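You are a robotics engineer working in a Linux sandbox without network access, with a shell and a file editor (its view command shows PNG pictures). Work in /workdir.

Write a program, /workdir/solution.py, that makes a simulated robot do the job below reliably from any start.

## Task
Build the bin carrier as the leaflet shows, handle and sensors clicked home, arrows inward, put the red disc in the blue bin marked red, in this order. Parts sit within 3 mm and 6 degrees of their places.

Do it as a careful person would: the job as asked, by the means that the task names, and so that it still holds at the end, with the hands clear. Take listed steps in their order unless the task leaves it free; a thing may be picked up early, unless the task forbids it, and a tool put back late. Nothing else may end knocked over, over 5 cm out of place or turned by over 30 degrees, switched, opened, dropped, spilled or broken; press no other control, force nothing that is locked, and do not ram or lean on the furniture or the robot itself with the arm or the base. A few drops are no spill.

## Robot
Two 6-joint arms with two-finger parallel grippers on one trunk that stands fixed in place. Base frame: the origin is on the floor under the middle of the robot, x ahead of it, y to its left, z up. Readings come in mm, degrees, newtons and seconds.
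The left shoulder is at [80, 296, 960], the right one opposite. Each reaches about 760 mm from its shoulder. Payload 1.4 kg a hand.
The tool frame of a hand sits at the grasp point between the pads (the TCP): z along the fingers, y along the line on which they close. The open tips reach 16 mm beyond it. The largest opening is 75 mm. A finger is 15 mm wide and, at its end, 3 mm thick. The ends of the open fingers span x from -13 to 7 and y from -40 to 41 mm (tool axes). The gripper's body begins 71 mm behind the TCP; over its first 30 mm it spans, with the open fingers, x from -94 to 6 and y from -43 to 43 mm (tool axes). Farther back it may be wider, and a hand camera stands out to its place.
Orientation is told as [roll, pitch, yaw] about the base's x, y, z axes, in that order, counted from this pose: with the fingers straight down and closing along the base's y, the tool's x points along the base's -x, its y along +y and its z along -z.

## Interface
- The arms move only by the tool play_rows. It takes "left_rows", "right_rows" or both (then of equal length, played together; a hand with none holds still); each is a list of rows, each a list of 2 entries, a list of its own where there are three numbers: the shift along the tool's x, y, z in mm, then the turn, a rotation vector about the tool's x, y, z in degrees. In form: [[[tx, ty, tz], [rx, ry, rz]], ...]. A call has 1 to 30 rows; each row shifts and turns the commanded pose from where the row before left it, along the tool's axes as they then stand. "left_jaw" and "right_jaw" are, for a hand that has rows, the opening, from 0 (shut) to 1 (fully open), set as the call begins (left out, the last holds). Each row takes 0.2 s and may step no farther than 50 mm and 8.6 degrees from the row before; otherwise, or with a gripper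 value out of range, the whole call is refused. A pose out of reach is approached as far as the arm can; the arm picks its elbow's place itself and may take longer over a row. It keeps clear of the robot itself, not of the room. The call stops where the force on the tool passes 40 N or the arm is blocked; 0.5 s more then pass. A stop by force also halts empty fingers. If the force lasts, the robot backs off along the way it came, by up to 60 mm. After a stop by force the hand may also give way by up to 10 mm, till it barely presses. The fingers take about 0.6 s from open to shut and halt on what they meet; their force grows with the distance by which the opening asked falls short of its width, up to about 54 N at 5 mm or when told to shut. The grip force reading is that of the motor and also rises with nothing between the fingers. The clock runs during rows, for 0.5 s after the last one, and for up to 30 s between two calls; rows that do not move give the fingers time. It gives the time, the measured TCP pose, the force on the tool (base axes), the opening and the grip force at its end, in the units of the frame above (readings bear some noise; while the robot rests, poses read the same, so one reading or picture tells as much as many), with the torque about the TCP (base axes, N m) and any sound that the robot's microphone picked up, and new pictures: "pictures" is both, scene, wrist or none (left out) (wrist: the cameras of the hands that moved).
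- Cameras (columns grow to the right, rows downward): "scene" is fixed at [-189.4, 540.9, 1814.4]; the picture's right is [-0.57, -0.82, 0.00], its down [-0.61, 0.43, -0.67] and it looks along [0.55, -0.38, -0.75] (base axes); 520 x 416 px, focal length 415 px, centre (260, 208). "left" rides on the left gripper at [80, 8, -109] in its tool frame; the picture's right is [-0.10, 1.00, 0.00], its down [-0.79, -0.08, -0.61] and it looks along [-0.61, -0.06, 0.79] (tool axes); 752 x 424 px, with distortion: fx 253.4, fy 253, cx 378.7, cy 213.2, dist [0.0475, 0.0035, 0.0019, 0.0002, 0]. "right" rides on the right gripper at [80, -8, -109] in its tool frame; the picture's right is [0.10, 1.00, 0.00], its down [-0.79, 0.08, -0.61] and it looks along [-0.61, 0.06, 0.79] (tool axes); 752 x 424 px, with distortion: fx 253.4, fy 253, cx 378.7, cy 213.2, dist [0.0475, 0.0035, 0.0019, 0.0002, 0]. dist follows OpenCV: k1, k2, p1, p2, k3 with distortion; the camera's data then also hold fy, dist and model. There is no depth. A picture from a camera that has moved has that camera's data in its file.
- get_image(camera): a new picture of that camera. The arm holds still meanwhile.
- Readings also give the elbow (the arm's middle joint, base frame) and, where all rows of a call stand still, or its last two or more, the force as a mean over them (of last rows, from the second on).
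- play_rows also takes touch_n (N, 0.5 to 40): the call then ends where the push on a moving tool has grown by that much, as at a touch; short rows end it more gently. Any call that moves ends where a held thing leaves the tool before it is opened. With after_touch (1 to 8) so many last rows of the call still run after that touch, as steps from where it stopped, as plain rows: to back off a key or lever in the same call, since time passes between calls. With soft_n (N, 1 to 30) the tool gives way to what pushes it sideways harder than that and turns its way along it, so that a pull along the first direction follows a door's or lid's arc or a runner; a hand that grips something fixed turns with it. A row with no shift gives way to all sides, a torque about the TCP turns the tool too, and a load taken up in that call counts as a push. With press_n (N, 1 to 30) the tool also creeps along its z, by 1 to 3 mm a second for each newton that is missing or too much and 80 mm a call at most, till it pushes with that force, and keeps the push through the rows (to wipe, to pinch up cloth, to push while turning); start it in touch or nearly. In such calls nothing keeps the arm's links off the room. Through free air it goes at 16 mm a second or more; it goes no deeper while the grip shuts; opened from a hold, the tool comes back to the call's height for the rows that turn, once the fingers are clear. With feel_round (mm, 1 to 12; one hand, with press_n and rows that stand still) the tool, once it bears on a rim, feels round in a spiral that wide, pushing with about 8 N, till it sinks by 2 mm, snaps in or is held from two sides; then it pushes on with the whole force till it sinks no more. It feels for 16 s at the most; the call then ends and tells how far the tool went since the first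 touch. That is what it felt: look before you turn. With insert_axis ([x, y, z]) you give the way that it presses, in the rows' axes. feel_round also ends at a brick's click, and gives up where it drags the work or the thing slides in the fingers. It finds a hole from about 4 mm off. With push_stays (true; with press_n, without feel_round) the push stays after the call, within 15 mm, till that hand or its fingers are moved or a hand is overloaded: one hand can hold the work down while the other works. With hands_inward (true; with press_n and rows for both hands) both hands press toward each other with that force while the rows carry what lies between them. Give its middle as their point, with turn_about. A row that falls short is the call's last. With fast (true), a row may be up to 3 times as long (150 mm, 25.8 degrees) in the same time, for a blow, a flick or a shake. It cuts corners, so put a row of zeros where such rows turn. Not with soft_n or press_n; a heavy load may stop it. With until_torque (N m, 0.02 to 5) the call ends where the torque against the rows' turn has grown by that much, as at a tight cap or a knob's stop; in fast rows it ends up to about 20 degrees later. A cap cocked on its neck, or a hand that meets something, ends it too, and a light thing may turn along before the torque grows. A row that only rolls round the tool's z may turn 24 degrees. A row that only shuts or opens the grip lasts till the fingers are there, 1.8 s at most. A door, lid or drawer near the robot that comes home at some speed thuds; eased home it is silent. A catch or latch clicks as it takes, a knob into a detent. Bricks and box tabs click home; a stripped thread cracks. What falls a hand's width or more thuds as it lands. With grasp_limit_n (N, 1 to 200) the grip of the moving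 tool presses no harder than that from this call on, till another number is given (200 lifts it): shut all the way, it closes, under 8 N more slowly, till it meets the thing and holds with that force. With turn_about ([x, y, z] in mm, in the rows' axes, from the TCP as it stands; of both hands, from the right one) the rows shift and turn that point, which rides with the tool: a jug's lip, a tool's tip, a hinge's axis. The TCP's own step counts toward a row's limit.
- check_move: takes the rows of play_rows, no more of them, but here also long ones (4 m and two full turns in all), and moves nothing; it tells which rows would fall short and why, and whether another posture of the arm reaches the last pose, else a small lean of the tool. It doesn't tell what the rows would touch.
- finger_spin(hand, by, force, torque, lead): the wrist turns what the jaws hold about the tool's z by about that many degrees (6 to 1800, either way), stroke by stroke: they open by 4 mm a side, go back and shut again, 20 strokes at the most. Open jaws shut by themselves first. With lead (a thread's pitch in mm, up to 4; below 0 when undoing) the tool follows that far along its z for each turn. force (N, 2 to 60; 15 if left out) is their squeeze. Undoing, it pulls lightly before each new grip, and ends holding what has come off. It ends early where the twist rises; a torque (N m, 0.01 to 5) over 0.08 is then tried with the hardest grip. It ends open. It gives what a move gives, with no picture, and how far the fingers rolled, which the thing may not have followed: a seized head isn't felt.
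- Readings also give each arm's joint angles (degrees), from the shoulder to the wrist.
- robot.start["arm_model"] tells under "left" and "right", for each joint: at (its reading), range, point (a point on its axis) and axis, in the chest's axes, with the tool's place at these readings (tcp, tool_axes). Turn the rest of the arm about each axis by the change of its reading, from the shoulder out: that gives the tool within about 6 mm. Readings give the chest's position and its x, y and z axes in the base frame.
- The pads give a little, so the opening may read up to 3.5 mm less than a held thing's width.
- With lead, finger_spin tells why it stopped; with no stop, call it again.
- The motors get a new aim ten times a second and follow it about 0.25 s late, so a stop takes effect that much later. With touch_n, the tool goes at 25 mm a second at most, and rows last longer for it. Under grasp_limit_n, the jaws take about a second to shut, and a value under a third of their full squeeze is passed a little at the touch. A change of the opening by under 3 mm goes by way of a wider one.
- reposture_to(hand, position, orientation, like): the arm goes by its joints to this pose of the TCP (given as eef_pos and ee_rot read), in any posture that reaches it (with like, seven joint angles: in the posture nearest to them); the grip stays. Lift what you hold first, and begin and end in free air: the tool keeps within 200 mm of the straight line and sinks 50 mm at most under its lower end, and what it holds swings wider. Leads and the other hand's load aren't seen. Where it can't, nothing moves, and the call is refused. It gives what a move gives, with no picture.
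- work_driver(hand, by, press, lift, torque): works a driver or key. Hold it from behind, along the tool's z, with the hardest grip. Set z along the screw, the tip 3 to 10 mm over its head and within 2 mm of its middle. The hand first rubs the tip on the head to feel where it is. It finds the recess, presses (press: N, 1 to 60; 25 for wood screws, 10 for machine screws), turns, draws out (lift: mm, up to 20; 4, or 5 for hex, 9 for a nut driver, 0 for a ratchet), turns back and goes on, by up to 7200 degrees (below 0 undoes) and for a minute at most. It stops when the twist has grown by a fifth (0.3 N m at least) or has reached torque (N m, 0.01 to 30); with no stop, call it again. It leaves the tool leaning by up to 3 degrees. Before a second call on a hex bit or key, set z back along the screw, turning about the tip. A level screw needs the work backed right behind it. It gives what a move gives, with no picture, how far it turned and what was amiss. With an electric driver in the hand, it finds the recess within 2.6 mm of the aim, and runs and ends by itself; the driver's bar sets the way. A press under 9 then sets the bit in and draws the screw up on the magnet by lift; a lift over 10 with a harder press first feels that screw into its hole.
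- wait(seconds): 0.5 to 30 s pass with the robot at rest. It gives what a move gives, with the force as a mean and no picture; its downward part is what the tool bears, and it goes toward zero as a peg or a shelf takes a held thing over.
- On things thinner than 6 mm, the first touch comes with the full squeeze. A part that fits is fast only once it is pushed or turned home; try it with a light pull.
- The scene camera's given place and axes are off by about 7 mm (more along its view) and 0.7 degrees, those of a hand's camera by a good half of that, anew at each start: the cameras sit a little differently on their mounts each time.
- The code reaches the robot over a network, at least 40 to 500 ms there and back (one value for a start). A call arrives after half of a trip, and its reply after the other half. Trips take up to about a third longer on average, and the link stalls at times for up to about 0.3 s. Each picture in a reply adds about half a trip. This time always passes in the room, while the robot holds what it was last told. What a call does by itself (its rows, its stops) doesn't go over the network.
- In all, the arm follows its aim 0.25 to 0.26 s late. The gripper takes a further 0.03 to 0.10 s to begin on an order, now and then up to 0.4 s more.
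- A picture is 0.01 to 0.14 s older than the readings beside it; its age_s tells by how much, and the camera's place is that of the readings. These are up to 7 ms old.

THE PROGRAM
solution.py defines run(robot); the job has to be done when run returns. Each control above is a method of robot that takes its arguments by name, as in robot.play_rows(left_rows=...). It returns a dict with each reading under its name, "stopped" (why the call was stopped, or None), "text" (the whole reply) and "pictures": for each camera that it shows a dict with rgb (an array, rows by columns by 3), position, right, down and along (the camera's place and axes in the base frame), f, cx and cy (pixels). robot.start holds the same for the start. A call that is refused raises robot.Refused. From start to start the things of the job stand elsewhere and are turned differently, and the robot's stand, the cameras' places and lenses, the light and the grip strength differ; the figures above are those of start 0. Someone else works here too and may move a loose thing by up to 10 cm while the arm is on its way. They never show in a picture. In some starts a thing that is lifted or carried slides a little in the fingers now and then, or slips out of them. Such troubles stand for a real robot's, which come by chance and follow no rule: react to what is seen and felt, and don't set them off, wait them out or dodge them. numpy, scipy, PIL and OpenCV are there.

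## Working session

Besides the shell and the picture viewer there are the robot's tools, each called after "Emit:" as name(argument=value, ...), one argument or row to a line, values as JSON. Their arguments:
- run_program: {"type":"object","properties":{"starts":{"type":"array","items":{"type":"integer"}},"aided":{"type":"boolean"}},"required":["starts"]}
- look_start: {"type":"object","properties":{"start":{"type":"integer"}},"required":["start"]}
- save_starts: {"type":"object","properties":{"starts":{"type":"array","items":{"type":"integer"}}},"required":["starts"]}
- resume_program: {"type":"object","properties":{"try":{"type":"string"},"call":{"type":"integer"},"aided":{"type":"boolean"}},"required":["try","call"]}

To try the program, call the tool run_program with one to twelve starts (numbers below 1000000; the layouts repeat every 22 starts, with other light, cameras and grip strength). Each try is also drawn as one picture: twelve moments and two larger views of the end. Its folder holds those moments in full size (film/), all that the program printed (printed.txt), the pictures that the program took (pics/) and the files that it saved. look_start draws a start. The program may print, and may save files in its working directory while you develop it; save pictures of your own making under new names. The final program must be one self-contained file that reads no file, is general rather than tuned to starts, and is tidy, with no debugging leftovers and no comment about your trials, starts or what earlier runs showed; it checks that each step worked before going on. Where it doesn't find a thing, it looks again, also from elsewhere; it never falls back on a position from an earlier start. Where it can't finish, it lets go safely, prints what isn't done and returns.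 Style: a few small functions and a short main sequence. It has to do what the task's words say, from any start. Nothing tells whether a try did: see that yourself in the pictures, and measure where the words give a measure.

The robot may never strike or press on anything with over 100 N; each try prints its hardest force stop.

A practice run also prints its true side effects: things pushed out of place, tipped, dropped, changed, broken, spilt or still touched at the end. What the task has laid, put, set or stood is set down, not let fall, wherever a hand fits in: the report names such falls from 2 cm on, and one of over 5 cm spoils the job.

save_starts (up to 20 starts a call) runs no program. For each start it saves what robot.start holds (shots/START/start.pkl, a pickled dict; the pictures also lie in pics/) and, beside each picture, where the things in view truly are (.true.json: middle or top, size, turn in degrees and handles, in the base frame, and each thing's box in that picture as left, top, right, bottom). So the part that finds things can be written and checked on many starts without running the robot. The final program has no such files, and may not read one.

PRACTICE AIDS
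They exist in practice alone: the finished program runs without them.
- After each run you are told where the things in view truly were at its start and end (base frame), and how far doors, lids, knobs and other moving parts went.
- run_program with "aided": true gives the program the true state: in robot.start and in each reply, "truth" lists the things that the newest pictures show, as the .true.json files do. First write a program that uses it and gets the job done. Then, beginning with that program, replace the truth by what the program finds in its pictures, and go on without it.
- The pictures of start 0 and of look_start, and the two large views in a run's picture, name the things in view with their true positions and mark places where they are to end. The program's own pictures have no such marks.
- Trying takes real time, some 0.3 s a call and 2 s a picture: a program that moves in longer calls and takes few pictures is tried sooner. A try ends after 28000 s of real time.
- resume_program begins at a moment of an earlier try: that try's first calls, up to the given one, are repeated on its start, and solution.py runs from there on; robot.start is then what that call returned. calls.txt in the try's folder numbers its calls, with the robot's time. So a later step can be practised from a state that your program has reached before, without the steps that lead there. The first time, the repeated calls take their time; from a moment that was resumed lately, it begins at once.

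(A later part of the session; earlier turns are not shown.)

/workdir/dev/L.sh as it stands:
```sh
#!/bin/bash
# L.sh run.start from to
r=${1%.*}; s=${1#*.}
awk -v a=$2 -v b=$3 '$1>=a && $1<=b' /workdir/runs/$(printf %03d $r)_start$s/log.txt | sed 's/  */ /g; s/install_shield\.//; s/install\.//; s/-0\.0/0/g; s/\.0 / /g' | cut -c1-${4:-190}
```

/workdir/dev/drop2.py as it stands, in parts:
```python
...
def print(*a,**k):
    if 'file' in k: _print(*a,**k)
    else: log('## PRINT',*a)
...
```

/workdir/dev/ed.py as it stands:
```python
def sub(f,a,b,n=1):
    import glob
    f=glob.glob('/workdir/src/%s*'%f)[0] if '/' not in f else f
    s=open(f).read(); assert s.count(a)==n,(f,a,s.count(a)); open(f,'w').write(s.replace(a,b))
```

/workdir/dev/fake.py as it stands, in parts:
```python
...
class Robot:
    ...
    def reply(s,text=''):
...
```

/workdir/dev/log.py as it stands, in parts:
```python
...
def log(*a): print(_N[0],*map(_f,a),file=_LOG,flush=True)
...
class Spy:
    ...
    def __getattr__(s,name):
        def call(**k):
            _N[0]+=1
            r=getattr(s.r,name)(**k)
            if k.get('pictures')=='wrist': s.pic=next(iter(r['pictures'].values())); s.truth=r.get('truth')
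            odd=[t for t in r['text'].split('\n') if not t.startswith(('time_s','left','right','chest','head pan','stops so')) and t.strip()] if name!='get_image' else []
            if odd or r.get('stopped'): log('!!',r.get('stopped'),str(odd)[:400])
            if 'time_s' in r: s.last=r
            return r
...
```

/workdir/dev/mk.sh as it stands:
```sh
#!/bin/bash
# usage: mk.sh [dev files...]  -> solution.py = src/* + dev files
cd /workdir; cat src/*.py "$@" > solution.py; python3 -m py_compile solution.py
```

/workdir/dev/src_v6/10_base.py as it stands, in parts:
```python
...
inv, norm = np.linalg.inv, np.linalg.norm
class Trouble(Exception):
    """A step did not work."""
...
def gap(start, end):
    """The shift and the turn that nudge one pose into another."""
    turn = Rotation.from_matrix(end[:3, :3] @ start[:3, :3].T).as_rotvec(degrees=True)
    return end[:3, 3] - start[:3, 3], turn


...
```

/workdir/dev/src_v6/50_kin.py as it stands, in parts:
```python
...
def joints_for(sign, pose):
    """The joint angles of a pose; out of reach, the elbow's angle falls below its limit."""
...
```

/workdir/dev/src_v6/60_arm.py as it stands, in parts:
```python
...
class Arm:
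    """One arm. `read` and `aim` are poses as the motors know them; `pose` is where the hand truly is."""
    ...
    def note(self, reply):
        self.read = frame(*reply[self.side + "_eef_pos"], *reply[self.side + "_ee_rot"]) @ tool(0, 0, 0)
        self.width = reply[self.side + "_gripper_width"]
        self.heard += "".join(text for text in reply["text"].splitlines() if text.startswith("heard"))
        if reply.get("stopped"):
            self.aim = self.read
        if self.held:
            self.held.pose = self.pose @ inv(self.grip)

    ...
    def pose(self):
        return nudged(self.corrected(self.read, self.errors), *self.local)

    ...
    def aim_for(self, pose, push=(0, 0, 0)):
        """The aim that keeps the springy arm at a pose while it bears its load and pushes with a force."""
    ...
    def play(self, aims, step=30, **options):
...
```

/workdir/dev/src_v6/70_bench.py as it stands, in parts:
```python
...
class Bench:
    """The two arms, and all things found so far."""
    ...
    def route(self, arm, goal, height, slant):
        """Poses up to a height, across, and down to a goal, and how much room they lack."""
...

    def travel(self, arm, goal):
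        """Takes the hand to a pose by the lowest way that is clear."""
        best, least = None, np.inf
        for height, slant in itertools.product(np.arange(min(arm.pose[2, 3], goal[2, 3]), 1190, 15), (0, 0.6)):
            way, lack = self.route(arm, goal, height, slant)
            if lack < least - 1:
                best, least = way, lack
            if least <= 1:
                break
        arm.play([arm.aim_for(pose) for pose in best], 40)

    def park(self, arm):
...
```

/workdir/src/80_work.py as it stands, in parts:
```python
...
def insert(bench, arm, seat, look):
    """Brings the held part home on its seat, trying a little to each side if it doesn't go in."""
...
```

```bash
cd /workdir && dev/L.sh 26.82 512 545 200 | head -60; ls runs/026_start82 | head -20; sed -n '520,535p' runs/026_start82/calls.txt | cut -c1-400
```

```text
512 look l local [-2 1 0.1 -0.1 -0.1 -0.6] pl:0.86/571 R:0.86/181 G:0.75/131 W:0.79/155 sh:0.08/58
512 ## HOME True red bin [1.8 1 0.3] <12.4 125 0.3 0 0 -0.1> 0.86/181
512 ## PLAN t=799 cpu=61 3 right disc [<-3.6 0 16 0 -10 0.0> 39] <386.3 -577.1 888.1 0 0 -16.0> <402.9 115.8 875.9 0 -16.9 89.4>
513 carry.park.travel l <272 330.5 1002.4 0.5 -10.4 -0.1> w 21.1 F [1.1 0.2 0.1]
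514 pick.approach.jaw r <272.4 -327.3 1004.1 -0.2 -10 0.4> w 55 F [-0.5 1 0.2]
515 pick.approach.travel r <386.4 -574.7 962.8 -0.4 -10 -15.8> w 55 F [-4.2 4.9 -2.2]
516 look r local [-3.9 1.7 2.9 -0.2 -0.5 -0.1] di:0.98/68 po:0.88/24
517 pinch.settle.move r <386.6 -574 950 -0.1 -9.8 -15.8> w 55 F [3.1 -2.6 1.5]
518 pinch.settle.move r <384.8 -576 944.6 -0.1 -9.7 -16.0> w 55 F [4.1 -2.4 1.2]
519 pinch.settle.move r <386.3 -575.4 911.8 -0.3 -10.2 -15.9> w 55 F [-0.4 0.5 1.8]
520 pinch.settle.move r <383.7 -575 904.4 -0.1 -9.9 -16.0> w 55 F [4.9 -3.5 1.6]
521 pinch.settle.move r <383.4 -575.4 904 -0.1 -9.8 -15.6> w 55 F [-1 1.1 -1.2]
522 pick.pinch.jaw r <382.9 -575.3 903.8 0.2 -9.8 -15.7> w 38.7 F [-0.3 0.6 -0.8]
523 look r local [-4.3 0.8 2.4 0.1 -1.5 0.1] di:0.98/66 po:0.53/24
524 carry.pick.move r <385.1 -575.1 932.7 0.7 -10.8 -15.6> w 38.7 F [-6.8 5.4 -2.5] off [-14.9 -691.7 41.6 -11.7 15.6 -104.4]
525 look r local [-4.3 0.8 2.4 0.1 -1.5 0.1] di:0.98/66 po:0.48/41 off [-15.2 -692.1 42.9 -12 15.3 -104.7] grip <-2.9 -0.1 14.9 1 -10.8 0.5>
526 carry.lay.travel r <411.7 102.3 1009.9 -5.3 -33.1 91.6> w 38.7 F [0.9 0.3 -1.0] off [10.2 -5.2 121.4 5.4 -5.3 -1.4]
527 look r local [-3.8 -1.3 -7.8 -0.2 0.4 -0.1] pl:0.73/37 di:0.98/66 R:0.44/112 sh:0.16/28 off [9.1 -8.6 108.3 4.4 -2.5 -1.7] grip <-2.2 -0.1 14.1 0.7 -11.1 0.8>
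528 lay.settle.move r <414.1 105.1 986.4 -5.7 -33.7 92.1> w 38.7 F [6.6 5.5 4.3] off [12.4 -3.3 98.4 5.8 -5.1 -1.3]
529 lay.settle.move r <409.8 112.7 937 -1.7 -29.9 90.8> w 38.7 F [-2.4 -2.3 0.5] off [7.4 3.5 48.5 1.9 -1.8 -0.4]
530 lay.settle.move r <406.9 112.9 921.6 -0.4 -28.8 90.4> w 38.7 F [4.9 5.7 2.0] off [4.2 3.5 33 0.8 -0.7 -0.3]
531 lay.settle.move r <403.6 110.2 909 0.6 -27.7 90.1> w 38.7 F [3.5 2.2 0.6] off [0.6 0.6 20.3 -0.4 0.2 0]
532 lay.settle.move r <411.9 107.8 955.1 -5.5 -33.3 92.2> w 38.7 F [-0.3 0.6 -1.0] off [10.2 -0.6 67.1 5.4 -5 -1.0]
533 lay.settle.move r <412.2 112.5 916.6 -2.1 -30.3 90.7> w 38.7 F [-2.6 -2.3 -1.8] off [9.8 3.5 28.2 2.2 -2.1 -0.7]
534 lay.settle.move r <407.4 114.4 898.6 -0.4 -28.8 90.6> w 38.7 F [3.3 2.7 1.6] off [4.7 5 10 0.8 -0.7 -0.1]
535 lay.settle.move r <404.3 110.9 885.6 0.6 -27.8 90.0> w 38.7 F [-4 -4.9 -1.2] off [1.4 1.3 -3.1 -0.3 0.2 -0.1]
536 carry.release.move r <412.7 109.7 954.7 -5.2 -33.1 92.1> w 38.7 F [-6.8 -7 -4.3]
537 carry.release.jaw r <413.9 109.4 955.9 -5.4 -33.3 91.8> w 50.9 F [1.9 2.3 0.8]
538 carry.release.move r <408.4 68.3 1068.5 -12.3 -38.5 94.9> w 50.9 F [-6.1 -4.6 -5.0]
539 is_home.travel r <343.4 106.1 1045 16.2 -21.2 -5.5> w 50.9 F [1 -0.5 0.8]
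540 look r local [-2.4 0.1 -2.6 -0.7 0.4 -0.7] pl:0.80/220 di:0.64/50 R:0.89/266 G:0.70/85 W:0.82/211 sh:0.33/83
540 ## HOME True disc [5.3 -0.2 0.1] <15.9 128.3 14.1 0 -17 89.9> 0.64/50
541 is_home.travel r <338.2 -142.9 1016.2 6 -15 -2.5> w 50.9 F [1 1.2 0.7]
542 look r local [-6.3 0.7 -0.5 0.1 -0.2 -0.4] pl:0.88/591 R:0.78/163 G:0.85/232 W:0.77/139 sh:0.00/64
542 ## HOME True green bin [0.8 1.6 0.3] <11.4 -122.4 0.3 0 0 -0.1> 0.85/232
543 is_home.travel r <341.1 -20.9 1031.3 6.7 -15.4 -2.5> w 50.9 F [-1.9 -1.3 -1.3]
544 look r local [-4.2 -0.3 -0.6 -0.3 0.2 -0.8] pl:0.88/499 di:0.34/28 R:0.82/184 G:0.80/222 W:0.80/225 sh:0.57/65
544 ## HOME True white bin [-0.8 0.5 0.8] <9.8 0.5 0.8 0 0 -0.1> 0.80/225
545 is_home.travel r <341.8 100.3 1044.5 14.2 -20.2 -4.7> w 50.9 F [-1.2 -1.7 -1.6]
calls.txt
film
film.png
log.txt
pics
printed.txt
solution.py
v023.jpg
v023.pkl
v025.jpg
v025.pkl
v027.jpg
v027.pkl
v029.jpg
v029.pkl
v032.jpg
v032.pkl
v034.jpg
v034.pkl
v037.jpg
520 812.1 s play_rows
521 812.9 s play_rows
522 814.6 s play_rows
523 815.4 s play_rows
524 816.9 s play_rows
525 817.7 s play_rows
526 824.2 s play_rows
527 825.0 s play_rows
528 826.4 s play_rows
529 827.8 s play_rows
530 828.9 s play_rows
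531 829.7 s play_rows
532 831.1 s play_rows
533 832.5 s play_rows
534 833.5 s play_rows
535 834.3 s play_rows
```

```bash
cd /workdir && cat dev/drop2.py; cat dev/state.sh; cat dev/ed.py
```

```text
import random
_rng=random.Random(SEED); _DROPS=collections.Counter()
_play=Arm.play
def _dropplay(self,aims,step=30,**o):
    if self.held and step==40 and 'bring' in _stack() and _DROPS[self.held.name]<DROP.get(self.held.name[-3:],0) and len(aims)>4 and _rng.random()<CHANCE:
        _DROPS[self.held.name]+=1
        k=_rng.randrange(1,len(aims)-2)
        _play(self,aims[:k],step)
        log('## PRINT DROP',inv(_B[0].plate.pose)@self.held.pose)
        with contextlib.suppress(Trouble): _play(self,aims[k:k+3],step,**{self.side+'_jaw':(self.width+6)/75})
        with contextlib.suppress(Trouble): self.jaw(0)
        if not self.is_empty(): log('## PRINT still held',self.width); return
        raise Trouble('test drop')
    return _play(self,aims,step,**o)
Arm.play=_dropplay
def print(*a,**k):
    if 'file' in k: _print(*a,**k)
    else: log('## PRINT',*a)
def run(robot):
    bench=resumed(robot)
    kind=STEPS[FIRST-1][0]
    if not kind.loose: bench.mount(bench.all(kind)[0])
    try:
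        for kind, seat in STEPS[FIRST:LAST]: install(bench, kind, bench.plate.pose @ seat)
    except Trouble as t: print(t)
    for arm in bench.arms: bench.park(arm)
#!/bin/bash
# state.sh run call -> dev/state.py
python3 -c "
import pickle,base64
d=pickle.load(open('/workdir/runs/$1/v%03d.pkl'%$2,'rb'))
open('/workdir/dev/state.py','w').write('STATE=%r\n'%base64.b64encode(pickle.dumps(d['after'])).decode())"
def sub(f,a,b,n=1):
    import glob
    f=glob.glob('/workdir/src/%s*'%f)[0] if '/' not in f else f
    s=open(f).read(); assert s.count(a)==n,(f,a,s.count(a)); open(f,'w').write(s.replace(a,b))
```

```bash
cd /workdir && cp -r src dev/src_v7 && cat > dev/txt.py <<'EOF'
_ga=Spy.__getattr__
def _ga2(s,name):
    c=_ga(s,name)
    def call(**k):
        r=c(**k)
        rows=k.get('right_rows') or k.get('left_rows')
        if 524<=_N[0]<=527:
            log('## TEXT',len(rows),r['text'].replace('\n',' | '))
            if _N[0]==526:
                for row in rows: log('   row',np.array(row).ravel())
        return r
    return call
Spy.__getattr__=_ga2
_rt=Arm.rows_through
def _rt2(self,aims,step):
    if _N[0]==525:
        for a in aims: log('   aim',a,joints_for(self.sign,a))
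    return _rt(self,aims,step)
Arm.rows_through=_rt2
EOF
dev/state.sh 026_start82 512; echo "SEED=1;DROP={};FIRST=12;LAST=13;CHANCE=.5" >> dev/state.py; dev/mk.sh dev/log.py dev/state.py dev/drop2.py dev/txt.py
```

```text
(no output)
```

Emit:
resume_program(
  try="026_start82",
  call=512,
  aided=true,
)

```text
start 82: the program ran to its end; ended at 860 s after 37 calls; force stops 0; side effects: disc red was dropped, not set down; red disc was let fall 8 cm into its place; picture: runs/027_start82/film.png
truly, at the start (base frame, mm): carrier plate middle [471.0, -12.0, 876.0], turned -92.0 degrees; bin guide middle [399.0, -298.0, 866.0], turned -91.0 degrees; bin guide middle [399.0, -350.0, 866.0], turned -91.0 degrees; bin guide middle [398.0, -402.0, 866.0], turned -91.0 degrees; bin guide middle [397.0, -454.0, 866.0], turned -91.0 degrees; splash shield middle [563.0, 433.0, 906.0], turned -88.0 degrees; carrier bin middle [440.0, 565.0, 895.0], turned -88.0 degrees; carrier bin middle [445.0, 428.0, 895.0], turned -88.0 degrees; carrier bin middle [450.0, 291.0, 895.0], turned -88.0 degrees; bin sensor middle [350.0, -511.0, 865.0], turned -91.0 degrees; bin sensor middle [396.0, -511.0, 865.0], turned -91.0 degrees; bin sensor middle [442.0, -512.0, 865.0], turned -91.0 degrees; pull handle middle [394.0, -631.0, 876.0], turned -1.0 degrees; red disc middle [395.0, -575.0, 890.0], turned 89.0 degrees; blue bin marked red top [447.0, 566.0, 859.0], turned -88.0 degrees; guide parts tray middle [397.0, -463.0, 869.0], turned -91.0 degrees
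truly, at the end (base frame, mm): carrier plate middle [399.0, -11.0, 876.0], turned -90.0 degrees; bin guide middle [409.0, 175.0, 872.0], turned -90.0 degrees; bin guide middle [409.0, 52.0, 872.0], turned -90.0 degrees; bin guide middle [409.0, -72.0, 872.0], turned -90.0 degrees; bin guide middle [409.0, -197.0, 872.0], turned -90.0 degrees; splash shield middle [487.0, -11.0, 912.0], turned 90.0 degrees; carrier bin middle [411.0, 114.0, 901.0], turned -90.0 degrees; carrier bin middle [409.0, -10.0, 901.0], turned -90.0 degrees; carrier bin middle [411.0, -133.0, 901.0], turned -90.0 degrees; bin sensor middle [331.0, 113.0, 871.0], turned -89.0 degrees; bin sensor middle [332.0, -11.0, 872.0], turned -90.0 degrees; bin sensor middle [332.0, -135.0, 871.0], turned -90.0 degrees; pull handle middle [308.0, -11.0, 883.0], turned 90.0 degrees; red disc middle [422.0, 116.0, 867.0], turned -165.0 degrees; blue bin marked red top [419.0, 114.0, 865.0], turned -90.0 degrees
```

```bash
cd /workdir && dev/L.sh 27.82 524 527 900 | head -80
```

```text
524 ## TEXT 2 time_s: 816 | left_eef_pos: [277.4, 330.9, 1002.3] | left_ee_rot: [1.4, -10.2, -1.3] | left_ft_force: [1.0, -0.5, 0.4] | left_ft_torque: [0.02, 02, 0.04] | left_gripper_width: 21.1 | left_grip_force: 0 | left_joint angles: [-6.6, -11.1, 0.0, 108.6, 72.2, 90.0, -7.7] | left_elbow: [29.0, 296.2, 1219.1] | right_eef_pos: [391.8, -579.9, 930.7] | right_ee_rot: [-1.4, -11.4, -15.3] | right_ft_force: [-5.2, 3.8, -2.8] | right_ft_torque: [04, 09, 0.05] | right_gripper_width: 38.7 | right_grip_force: 49.8 | right_joint angles: [-39.1, 36.1, 0.0, 67.3, 65.6, 86.7, -23.4] | right_elbow: [196.2, -410.9, 1173.1] | right joints allow a turn about the tool's z of: [140.0, -90.0] | chest position: [-0.2, -0.2, 959.9] | chest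 axes: [[1.0, 0.0, 0.0], [0.0, 1.0, 0.0], [0.0, 0.0, 1.0]]
524 carry.pick.move r <381.3 -574.3 930.1 0.7 -10.5 -16.0> w 38.7 F [-5.2 3.8 -2.8] off [-16.8 -691.4 40.8 -11.7 15.6 -104.4]
525 ## TEXT 1 time_s: 816.8 | left_eef_pos: [277.4, 331.0, 1002.3] | left_ee_rot: [1.4, -10.2, -1.3] | left_ft_force: [1.3, -1.1, 0.2] | left_mean force: [1.27, -0.6, 0.46] | left_ft_torque: [0.0, 04, 0.02] | left_gripper_width: 21.1 | left_grip_force: 0 | left_joint angles: [-6.6, -11.1, 0.0, 108.6, 72.2, 90.0, -7.7] | left_elbow: [29.0, 296.2, 1219.1] | right_eef_pos: [391.7, -580.0, 931.0] | right_ee_rot: [-1.4, -11.5, -15.2] | right_ft_force: [-1.4, 0.2, -0.5] | right_mean force: [-0.8, 0.5, -0.69] | right_ft_torque: [03, 04, 0.05] | right_gripper_width: 38.7 | right_grip_force: 49.9 | right_joint angles: [-39.1, 36.0, 0.0, 67.3, 65.6, 86.7, -23.4] | right_elbow: [196.0, -410.8, 1174.1] | right joints allow a turn about the tool's z of: [140.0, -90.0] | chest position: [-0.2, -0.2, 959.9] | chest axes: [[1.0, 0.0, 0.0], [0.0, 1.0, 0.0], [0.0, 0.0, 1.0]]
525 look r local [-5.3 -0.3 0.6 0.3 0.7 0] di:0.96/66 po:0.58/44 off [-15.4 -692.8 40.5 -13.9 16.4 -104.4] grip <-4.9 -0.2 13.1 1.3 -10.5 -0.1>
525 aim <391.6 -580 949.7 -1.4 -11.5 -15.2> [-39.1 36.3 62.7 69.9 86.6 -23.5]
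525 aim <391.6 -579.9 968.5 -1.4 -11.5 -15.2> [-39.1 36.9 57.3 74.6 86.6 -23.5]
525 aim <391.5 -579.9 987.2 -1.4 -11.5 -15.2> [-39.1 38.2 50.8 79.8 86.6 -23.5]
525 aim <391.5 -579.8 1006.1 -1.8 -12.4 -15.1> [-39.1 38.8 45.5 83.7 86.7 -23.5]
525 aim <415 -558.3 1005.8 -1.7 -13.4 -10.4> [-35.2 39.3 44.6 83.1 86 -24.2]
525 aim <437.1 -534.9 1005.5 -1.6 -14.4 -5.6> [-31.3 39.9 43.8 82.6 85.3 -24.9]
525 aim <457.6 -509.6 1005.2 -1.6 -15.4 -0.8> [-27.3 40.5 42.9 82.1 84.6 -25.6]
525 aim <476.4 -482.6 1005 -1.6 -16.3 4.0> [-23.4 41.1 42 81.6 84 -26.4]
525 aim <493.3 -454 1004.8 -1.6 -17.3 8.8> [-19.5 41.6 41.2 81.1 83.3 -27.1]
525 aim <508.2 -423.9 1004.7 -1.6 -18.3 13.6> [-15.6 42.2 40.3 80.6 82.6 -27.8]
525 aim <521 -392.5 1004.6 -1.7 -19.3 18.5> [-11.6 42.8 39.4 80.1 81.9 -28.6]
525 aim <531.5 -359.9 1004.6 -1.8 -20.3 23.3> [-7.7 43.4 38.6 79.6 81.2 -29.3]
525 aim <539.6 -326.3 1004.6 -1.9 -21.3 28.2> [-3.8 43.9 37.7 79.1 80.6 -30.0]
525 aim <545.3 -291.9 1004.7 -2.1 -22.3 33.1> [0.2 44.5 36.8 78.6 79.9 -30.8]
525 aim <548.5 -256.8 1004.8 -2.3 -23.3 38.0> [4.1 45.1 36 78.1 79.2 -31.5]
525 aim <549.1 -221.2 1004.9 -2.6 -24.3 43.0> [8 45.7 35.1 77.6 78.5 -32.2]
525 aim <547 -185.4 1005.1 -2.8 -25.3 48.0> [11.9 46.2 34.2 77.1 77.8 -33.0]
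525 aim <542.3 -149.5 1005.4 -3.2 -26.2 52.9> [15.9 46.8 33.4 76.5 77.2 -33.7]
525 aim <534.9 -113.8 1005.7 -3.5 -27.2 58.0> [19.8 47.4 32.5 76 76.5 -34.4]
525 aim <524.8 -78.4 1006 -3.9 -28.2 63.0> [23.7 47.9 31.6 75.5 75.8 -35.2]
525 aim <512.1 -43.5 1006.4 -4.4 -29.1 68.1> [27.6 48.5 30.8 75 75.1 -35.9]
525 aim <496.6 -9.4 1006.9 -4.9 -30.1 73.2> [31.6 49.1 29.9 74.5 74.4 -36.6]
525 aim <478.6 23.8 1007.4 -5.4 -31 78.3> [35.5 49.7 29 74 73.8 -37.4]
525 aim <458 55.9 1007.9 -6 -31.9 83.5> [39.4 50.2 28.2 73.5 73.1 -38.1]
525 aim <435 86.5 1008.5 -6.6 -32.8 88.7> [43.3 50.8 27.3 73 72.4 -38.8]
525 aim <409.5 115.7 1009.1 -7.3 -33.7 93.9> [47.3 51.4 26.4 72.5 71.7 -39.5]
525 aim <409.7 115.8 986.1 -4.8 -31.5 92.5> [47.3 54.7 24.8 73.8 71.9 -39.5]
525 aim <409.8 115.9 963.3 -3.3 -30 91.7> [47.4 54.8 29.6 71 72 -39.5]
525 aim <409.9 116.1 940.4 -1.8 -28.5 91.0> [47.4 56 32.1 69.2 72.1 -39.5]
526 ## TEXT 29 time_s: 823.3 | left_eef_pos: [277.2, 331.0, 1002.2] | left_ee_rot: [1.4, -10.1, -1.3] | left_ft_force: [0.3, -1.0, 0.3] | left_ft_torque: [0.03, 05, 0.03] | left_gripper_width: 21.1 | left_grip_force: 0 | left_joint angles: [-6.6, -11.1, 0.0, 108.7, 72.2, 90.0, -7.7] | left_elbow: [29.0, 296.2, 1219.1] | right_eef_pos: [418.6, 109.3, 1009.0] | right_ee_rot: [-7.1, -33.1, 92.4] | right_ft_force: [-0.2, -1.2, -0.9] | right_ft_torque: [02, 02, 04] | right_gripper_width: 38.7 | right_grip_force: 50.1 | right_joint angles: [46.2, 55.6, 0.0, 17.9, 77.3, 72.2, -39.4] | right_elbow: [224.9, -127.8, 1108.8] | right hand out of reach, approached as far as the arm can: row 26 (row 26: the arm can't take that pose from this posture; short by 10 mm and 1 degrees) | right joints allow a turn about the tool's z of: [0.0, -80.0] | chest position: [-0.2, -0.2, 959.9] | chest axes: [[1.0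, 
526 row [-6.4 0.9 -21.9 0 -0.2 -0.1]
526 row [-3.7 -0.4 -18.4 0 0 0.0]
526 row [-3.7 -0.4 -18.4 0 0 0]
526 row [-3.7 -0.4 -18.5 0.4 -0.9 -0.1]
526 row [-16.6 27 3.2 -1.2 -1.1 -4.6]
526 row [-17 27.2 3.5 -1.2 -1.1 -4.6]
526 row [-17.3 27.3 3.9 -1.3 -1.1 -4.6]
526 row [-17.7 27.4 4.3 -1.3 -1.1 -4.6]
526 row [-18 27.5 4.7 -1.4 -1.1 -4.6]
526 row [-18.4 27.6 5.1 -1.4 -1.1 -4.6]
526 row [-18.8 27.7 5.5 -1.5 -1.1 -4.6]
526 row [-19.1 27.8 5.9 -1.5 -1.1 -4.5]
526 row [-19.5 27.8 6.3 -1.6 -1.1 -4.5]
526 row [-19.9 27.9 6.8 -1.6 -1.1 -4.5]
526 row [-20.2 27.9 7.2 -1.7 -1.2 -4.5]
526 row [-20.6 28 7.6 -1.7 -1.2 -4.5]
526 row [-21 28 8 -1.8 -1.2 -4.5]
526 row [-21.4 28 8.4 -1.8 -1.2 -4.4]
526 row [-21.7 28 8.8 -1.9 -1.2 -4.4]
526 row [-22.1 28 9.3 -1.9 -1.2 -4.4]
526 row [-22.5 27.9 9.7 -2 -1.3 -4.4]
526 row [-22.8 27.9 10.1 -2 -1.3 -4.3]
526 row [-23.2 27.9 10.6 -2.1 -1.3 -4.3]
526 row [-23.6 27.8 11 -2.1 -1.4 -4.3]
526 row [-23.9 27.7 11.4 -2.2 -1.4 -4.3]
526 row [-24.3 27.7 11.8 -2.2 -1.4 -4.2]
526 row [12.6 2.3 19.1 -1.7 2.3 0.9]
526 row [11.8 1.5 19.5 -1.1 1.5 0.6]
526 row [11.3 1 19.8 -1.1 1.5 0.6]
526 carry.lay.travel r <412 101 1004.5 -3.8 -32.1 90.5> w 38.7 F [-0.2 -1.2 -0.9] off [10 -5.4 118.3 4.6 -4.5 -1.4]
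527 ## TEXT 1 time_s: 824.1 | left_eef_pos: [277.2, 331.0, 1002.2] | left_ee_rot: [1.4, -10.1, -1.3] | left_ft_force: [0.9, 0.2, 0.2] | left_mean force: [0.86, -0.14, 0.39] | left_ft_torque: [0.04, 01, 0.01] | left_gripper_width: 21.1 | left_grip_force: 0 | left_joint angles: [-6.6, -11.1, 0.0, 108.7, 72.2, 90.0, -7.7] | left_elbow: [29.0, 296.2, 1219.1] | right_eef_pos: [418.4, 110.2, 1009.3] | right_ee_rot: [-7.2, -33.2, 92.5] | right_ft_force: [0.1, 1.3, 0.3] | right_mean force: [0.97, 1.21, 03] | right_ft_torque: [0.01, 0.02, 02] | right_gripper_width: 38.7 | right_grip_force: 49.6 | right_joint angles: [46.3, 55.5, 0.0, 18.3, 76.9, 72.2, -39.4] | right_elbow: [224.1, -128.1, 1110.1] | right joints allow a turn about the tool's z of: [0.0, -80.0] | chest position: [-0.2, -0.2, 959.9] | chest axes: [[1.0, 0.0, 0.0], [0.0, 1.0, 0.0], [0.0, 0.0, 1.0]]
527 look r local [-4.5 -1.8 -7.3 -0.1 0.3 0.0] pl:0.69/39 di:0.98/68 R:0.58/120 sh:0.17/25 off [10.7 -7.1 111 4.6 -4.9 -1.7] grip <-4 -0.2 12.4 1.4 -10.4 0.3>
```

```bash
cd /workdir && python3 - <<'EOF'
import glob,re,numpy as np
for d in sorted(glob.glob('runs/0[12]*_start*/log.txt')):
    worst={}
    for l in open(d):
        m=re.search(r'^(\d+)\s+\S*park\.travel (\w) <(.*?)>',l)
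        if m:
            v=np.array(m[3].split(),float); g=np.array([270,330 if m[2]=='l' else -330,1000])
            e=v[:3]-g
            if np.linalg.norm(e)>8: worst[m[1]+m[2]]=e.round(0).tolist()
    if worst: print(d[5:-8],str(worst)[:200])
EOF
```

```text
012_start0 {'225l': [9.0, -8.0, 4.0], '533r': [-20.0, -10.0, -30.0], '534l': [-49.0, -110.0, -30.0]}
012_start14 {'225l': [9.0, -8.0, 4.0]}
012_start9 {'218l': [8.0, -8.0, 3.0], '473r': [-104.0, 94.0, -9.0], '474l': [-156.0, -79.0, -48.0]}
013_start1 {'251l': [17.0, -16.0, 9.0]}
013_start13 {'229l': [9.0, -7.0, 5.0]}
013_start2 {'225l': [7.0, -9.0, 2.0]}
013_start6 {'234l': [16.0, -14.0, 7.0]}
018_start19 {'796l': [4.0, -6.0, -22.0]}
026_start82 {'547r': [-7.0, -5.0, 14.0]}
027_start82 {'541r': [136.0, 392.0, 92.0], '542r': [157.0, 366.0, 71.0], '547r': [159.0, 362.0, 68.0], '548r': [159.0, 362.0, 68.0], '549l': [13.0, -247.0, 168.0]}
```

```bash
cd /workdir && dev/L.sh 27.82 528 550 160 | head -40; dev/L.sh 18.19 785 797 160 | head -30; python3 -c "
import pickle,glob
f=glob.glob('shots/*/start.pkl')[0]
d=pickle.load(open(f,'rb'));m=d['arm_model']['right'];print(str(m)[:1500])"
```

```text
528 lay.settle.move r <413.3 104.8 982.8 -4.4 -32.6 91.3> w 38.7 F [4.9 5.1 2.7] off [11.3 -2.7 97.1 5.3 -4.9 -1.3]
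529 lay.settle.move r <410 110.2 934.9 -0.5 -28.9 90.3> w 38.7 F [-6.7 -9.2 -3.1] off [7.3 2.2 48.6 1.6 -1.6 -0.3]
530 lay.settle.move r <406 110.3 914.3 1.2 -27.4 89.8> w 38.7 F [7.5 7 1.6] off [2.9 1.9 27.7 0 -0.2 -0.1]
531 lay.settle.move r <404 108.1 908.6 1.6 -26.9 89.8> w 38.7 F [-5.9 -6.2 -2.1] off [0.9 -0.4 22 -0.4 0.2 0.1]
532 lay.settle.move r <411.8 106.3 950 -3.6 -31.7 91.3> w 38.7 F [-1.7 -1.7 -0.5] off [9.6 -1.3 64.1 4.4 -4.2 -0.9]
533 lay.settle.move r <411.4 110.2 916.1 -1.2 -29.6 90.4> w 38.7 F [1.7 1.8 1.0] off [8.8 2.3 29.9 2.3 -2.3 -0.6]
534 lay.settle.move r <408.2 112 892.4 1 -27.8 89.6> w 38.7 F [-6.7 -5.6 -2.2] off [5.3 3.7 5.9 0.4 -0.3 -0.3]
535 lay.settle.move r <404.7 108.6 882.6 1.9 -26.9 89.5> w 38.7 F [8.2 9.2 1.2] off [1.5 0.2 -4 -0.5 0.5 0]
536 carry.release.move r <413.5 107.3 950.8 -3.2 -31.6 91.0> w 38.7 F [7.4 8 3.4]
537 carry.release.jaw r <414.2 106.7 950.6 -3.2 -31.6 91.1> w 50.9 F [1.2 2.1 1.0]
538 carry.release.move r <411.2 68.8 1063.1 -8.7 -36.1 93.4> w 50.9 F [5.1 3.8 1.8]
539 is_home.travel r <408.8 60.4 1096.2 -12.1 -38.6 94.9> w 50.9 F [0.6 0.9 -0.2]
540 look r local [-7.5 0 -6.2 -0.1 -0.3 0.0] pl:0.97/50 R:0.85/113 sh:0.04/12
541 survey.park.travel r <406.1 61.9 1092.5 -12.6 -37.8 96.1> w 50.9 F [0.6 0.1 0.4]
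542 survey.park.travel r <426.8 35.6 1071.3 -9.3 -37.3 86.1> w 50.9 F [4.2 3.2 3.7]
543 find_again.survey.travel l <397.5 140.3 996.1 0.1 -12 -0.2> w 21.1 F [-1.9 1.2 -0.3]
544 look l local [-2.7 0.3 -0.2 -0.4 -0.2 -0.7] pl:0.82/199 R:0.71/214 G:0.69/69 W:0.62/156 sh:0.57/77
545 find_again.survey.travel l <337.8 58.1 1114.4 -11.1 -22.6 2.7> w 21.1 F [0.4 -2.6 7.1]
546 look l local [-6.6 -2 0 0 -0.4 -1.1] pl:0.90/203 R:0.82/221 G:0.78/194 W:0.83/207 sh:0.41/92
546 ## REFOUND disc <406.2 111.3 882.7 -2 -0.1 34.5> 0.67/49
546 ## HOME True disc [3.3 -4.5 6.8] <13.9 124 20.8 -1.9 -0.1 35.2> 0.67/49
547 park.travel r <429.4 32.2 1068.1 -9.8 -36.4 85.5> w 50.9 F [-3.5 -3.3 -7.1]
548 park.travel r <429.3 32.3 1068.3 -9.8 -36.4 85.5> w 50.9 F [1.8 1 -1.9]
549 park.travel l <283.3 83.2 1167.8 -16.5 -27.9 4.8> w 21.1 F [1.6 -0.7 3.1]
785 free_hands.release.move l <573.2 196.6 901.6 10.9 10.2 -89.8> w 0 F [4.7 -0.7 1.4]
786 free_hands.release.jaw l <572.3 196.3 899.4 10.7 10.3 -89.8> w 12 F [2.6 -1.1 0.1]
787 free_hands.release.move l <573.5 185.9 913.7 12.4 7.9 -89.5> w 12 F [10.5 -4.3 1.2]
788 find_again.find_shield.travel l <445.2 411.4 1002.9 -2.4 -19.7 0.3> w 12 F [1 0.1 0.9]
789 find_shield.look.view l <445.2 411.4 1002.9 -2.4 -19.7 0.3> w 12 F [2.3 1.1 0.3]
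789 look l local [-7.4 -1.9 -1.7 -1 0.4 1.2] pl:0.91/67 R:0.83/154 G:0.86/169 W:0.96/194
790 find_again.find_shield.travel l <453.2 330.1 1005.6 -2.8 -19.8 0.7> w 12 F [0.4 -0.1 0.1]
791 find_shield.look.view l <453.2 330 1005.6 -2.8 -19.8 0.6> w 12 F [1.4 0.8 -0.6]
791 look l local [-7.7 -0.2 -1.1 -0.7 0 1.4] pl:0.91/256 R:0.48/72 G:0.99/195 W:0.93/178
792 find_again.find_shield.travel l <453.6 488.8 1002.8 -2.5 -20.3 0.7> w 12 F [1 -0.3 0.2]
793 find_shield.look.view l <453.6 488.8 1002.7 -2.5 -20.3 0.8> w 12 F [-0.3 -1 0.1]
793 look l local [-9.1 -2.5 -2 -1.2 -0.2 1.1] R:0.99/202 G:0.69/83 W:0.92/181
794 find_again.find_shield.travel l <392.6 410.3 1004.5 -3.3 -20 1.0> w 12 F [1.7 1.3 0.9]
795 find_shield.look.view l <392.7 410.3 1004.4 -3.3 -20 1.0> w 12 F [1.3 1.4 1.1]
795 look l local [-8.2 -1.5 -1.1 -1.1 0.1 1.3] pl:0.94/278 R:0.80/243 G:0.78/233 W:0.87/271
795 ## PRINT Trying again: not found: shield
795 ## PRINT Stopped: the shield could not be put in its place. Not done: shield, sensor, sensor, sensor, handle, green bin, white bin, red bin, disc
796 park.travel l <274.1 324.4 978.5 -3 -10.3 0.5> w 12 F [1.7 0 1.0]
{'at': [-49.77, 26.23, 0.0, 94.09, 59.1, 89.93, -49.62], 'range': [[-148.0, 173.0], [-88.0, 118.0], [0.0, 0.0], [2.0, 175.0], [-88.0, 88.0], [2.0, 178.0], [-118.0, 118.0]], 'point': [[60.0, -300.0, -40.9], [72.9, -315.3, 0.0], [72.9, -315.3, 0.0], [148.3, -404.3, 236.8], [304.5, -588.9, 164.9], [330.4, -619.7, 91.3], [305.2, -589.8, 55.6]], 'axis': [[0.0, 0.0, 1.0], [0.7635, 0.6459, 0.0], [0.0, 0.0, 0.0], [0.7635, 0.6459, 0.0], [0.7635, 0.6459, 0.0], [-0.6458, 0.7634, -0.0101], [0.0075, -0.0069, -0.9999]], 'slides': [False, False, False, False, False, False, False], 'tcp': [262.2, -590.5, -75.7], 'tool_axes': [[-1.0, 0.0027, -0.0076], [0.0027, 1.0, -0.0069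], [0.0075, -0.0069, -0.9999]]}
```

```bash
cd /workdir && python3 - <<'EOF'
import sys; sys.path.insert(0,'dev')
from ed import sub
sub('60','''        if reply.get("stopped"):
            self.aim = self.read
''','''        if reply.get("stopped") or self.side + " hand out of reach" in reply["text"]:
            self.aim = self.read
''')
sub('70','''    def travel(self, arm, goal):
        """Takes the hand to a pose by the lowest way that is clear."""
        best, least = None, np.inf
        for height, slant in itertools.product(np.arange(min(arm.pose[2, 3], goal[2, 3]), 1190, 15), (0, 0.6)):
            way, lack = self.route(arm, goal, height, slant)
            if lack < least - 1:
                best, least = way, lack
            if least <= 1:
                break
        arm.play([arm.aim_for(pose) for pose in best], 40)
''','''    def lowest_route(self, arm, goal):
        """The lowest way to a goal that is clear."""
        best, least = None, np.inf
        for height, slant in itertools.product(np.arange(min(arm.pose[2, 3], goal[2, 3]), 1190, 15), (0, 0.6)):
            way, lack = self.route(arm, goal, height, slant)
            if lack < least - 1:
                best, least = way, lack
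            if least <= 1:
                break
        return best

    def travel(self, arm, goal):
        """Takes the hand to a pose; if it falls short, it sets out again from where it is."""
        for _ in range(4):
            arm.play([arm.aim_for(pose) for pose in self.lowest_route(arm, goal)], 40)
            if norm(gap(arm.read, arm.aim_for(goal))[0]) < 20:
                return
            arm.aim = arm.read
        raise Trouble(f"the {arm.side} hand does not get there")
''')
sub('dev/log.py',"""if not t.startswith(('time_s','left','right','chest','head pan','stops so')) and t.strip()]""","""if not t.startswith(('time_s','left_','right_','left joints allow','right joints allow','chest','head pan','stops so')) and t.strip()]""")
EOF
cat >> dev/log.py <<'EOF'
_travel=Bench.travel
def _spytravel(self,arm,goal):
    _travel(self,arm,goal)
    d=norm(gap(arm.read,arm.aim)[0])
    if d>7: log('## LAG',arm.side[0],arm.held or '',d)
Bench.travel=_spytravel
EOF
dev/mk.sh dev/log.py dev/state.py dev/drop2.py
```

```text
(no output)
```

Emit:
resume_program(
  try="026_start82",
  call=512,
  aided=true,
)

```text
start 82: the program ran to its end; ended at 854 s after 28 calls; force stops 0; side effects: none; picture: runs/028_start82/film.png
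truly, at the start (base frame, mm): carrier plate middle [471.0, -12.0, 876.0], turned -92.0 degrees; bin guide middle [399.0, -298.0, 866.0], turned -91.0 degrees; bin guide middle [399.0, -350.0, 866.0], turned -91.0 degrees; bin guide middle [398.0, -402.0, 866.0], turned -91.0 degrees; bin guide middle [397.0, -454.0, 866.0], turned -91.0 degrees; splash shield middle [563.0, 433.0, 906.0], turned -88.0 degrees; carrier bin middle [440.0, 565.0, 895.0], turned -88.0 degrees; carrier bin middle [445.0, 428.0, 895.0], turned -88.0 degrees; carrier bin middle [450.0, 291.0, 895.0], turned -88.0 degrees; bin sensor middle [350.0, -511.0, 865.0], turned -91.0 degrees; bin sensor middle [396.0, -511.0, 865.0], turned -91.0 degrees; bin sensor middle [442.0, -512.0, 865.0], turned -91.0 degrees; pull handle middle [394.0, -631.0, 876.0], turned -1.0 degrees; red disc middle [395.0, -575.0, 890.0], turned 89.0 degrees; blue bin marked red top [447.0, 566.0, 859.0], turned -88.0 degrees; guide parts tray middle [397.0, -463.0, 869.0], turned -91.0 degrees
truly, at the end (base frame, mm): carrier plate middle [399.0, -11.0, 876.0], turned -90.0 degrees; bin guide middle [409.0, 175.0, 872.0], turned -90.0 degrees; bin guide middle [409.0, 52.0, 872.0], turned -90.0 degrees; bin guide middle [409.0, -72.0, 872.0], turned -90.0 degrees; bin guide middle [409.0, -197.0, 872.0], turned -90.0 degrees; splash shield middle [487.0, -11.0, 912.0], turned 90.0 degrees; carrier bin middle [411.0, 114.0, 901.0], turned -90.0 degrees; carrier bin middle [409.0, -10.0, 901.0], turned -90.0 degrees; carrier bin middle [411.0, -133.0, 901.0], turned -90.0 degrees; bin sensor middle [331.0, 113.0, 871.0], turned -89.0 degrees; bin sensor middle [332.0, -11.0, 872.0], turned -90.0 degrees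; bin sensor middle [332.0, -135.0, 871.0], turned -90.0 degrees; pull handle middle [308.0, -11.0, 883.0], turned 90.0 degrees; red disc middle [407.0, 115.0, 867.0], turned -165.0 degrees; blue bin marked red top [419.0, 114.0, 865.0], turned -90.0 degrees; guide parts tray middle [397.0, -463.0, 869.0], turned -91.0 degrees
truly, parts that move: top machine drawer slides from 0 (shut) to 360 (open) mm: 0 at the start, 0 to 0 on the way, 0 at the end; second cupboard door turns from 0 (shut) to 110 (open) degrees: 0 at the start, 0 to 0 on the way, 0 at the end
```

```bash
cd /workdir && dev/L.sh 28.82 525 550 220 | head -40
```

```text
525 look r local [-4.9 0.1 0.6 0.2 0.5 0] di:0.98/66 po:0.60/45 off [-15.1 -693.5 41 -14.3 16.2 -104.7] grip <-3.8 -0.2 15.9 1.3 -10.7 0.1>
526 !! None ["right hand out of reach, approached as far as the arm can: row 25 (row 25: the arm can't take that pose from this posture; short by 10 mm and 1 degrees)"]
526 carry.lay.travel r <434.6 72.2 1007.1 -3.3 -31.4 85.7> w 38.7 F [3.6 4.2 -0.7] off [33.4 -34.6 117.7 3.5 -4.1 -6.0]
527 carry.lay.travel r <404.7 107.2 944.7 0.8 -28 89.5> w 38.7 F [-1.1 -1.9 -0.4] off [1.8 -0.3 54.8 0.3 -0.4 -0.2]
528 look r local [-0.2 -1.2 -4.7 -0.6 1.4 -0.1] pl:0.54/22 di:0.97/59 R:0.77/99 W:0.79/28 sh:0.11/32 off [6.6 -3.6 50.6 1.1 0.9 -0.4] grip <-2 0 14.3 0.9 -9.1 0.4>
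529 lay.settle.move r <403.8 110.8 911.8 1.1 -25.8 89.8> w 38.7 F [3.9 3.1 1.0] off [0.9 1 22.9 -0.2 0.3 0.1]
530 lay.settle.move r <404.8 109.3 887.2 1 -26 89.7> w 38.7 F [4.3 4.7 2.0] off [2 -0.4 -1.8 0 0.2 -0.1]
531 lay.settle.move r <402.2 110.5 888.2 0.9 -26 89.9> w 38.7 F [3 3.3 1.1] off [-0.6 0.8 -0.8 0 0.1 0.1]
532 carry.release.move r <402.1 110.9 888.1 0.9 -26.1 89.9> w 38.7 F [4.7 3.6 0.2]
533 carry.release.jaw r <403.2 110.9 889.4 0.7 -26.3 89.8> w 50.9 F [1.8 0 0.0]
534 carry.release.move r <403.8 87.6 935.2 1 -26 89.6> w 50.9 F [-6.8 -5.8 -3.1]
535 is_home.travel r <340.2 115.2 979.3 7.9 -15.1 -1.7> w 50.9 F [-4 -6.7 -3.1]
536 look r local [-1.9 -0.7 -3.4 -0.6 0.2 -0.8] pl:0.84/394 di:0.38/33 R:0.79/212 G:0.62/66 W:0.72/162 sh:0.94/67
537 survey.park.travel r <268.8 -329.4 999.3 0.4 -10.2 -0.2> w 50.9 F [2.4 1.1 0.0]
538 find_again.survey.travel l <401.2 118.9 988.8 0 -12 -0.2> w 21.1 F [-2.8 1 -0.3]
539 look l local [-2.5 -0.3 -0.1 -0.1 0 -0.7] pl:0.81/150 R:0.78/226 G:0.68/81 W:0.73/164 sh:0.51/72
539 ## REFOUND disc <398 114 870.8 0.2 6.5 0> 0.99/68
539 ## HOME True disc [-4.9 -1.8 -5.1] <5.7 126.7 8.9 0.3 6.5 0.6> 0.99/68
540 park.travel l <267.8 329.6 1002.1 0.5 -10 0.1> w 21.1 F [-1.4 -0.7 -1.0]
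```

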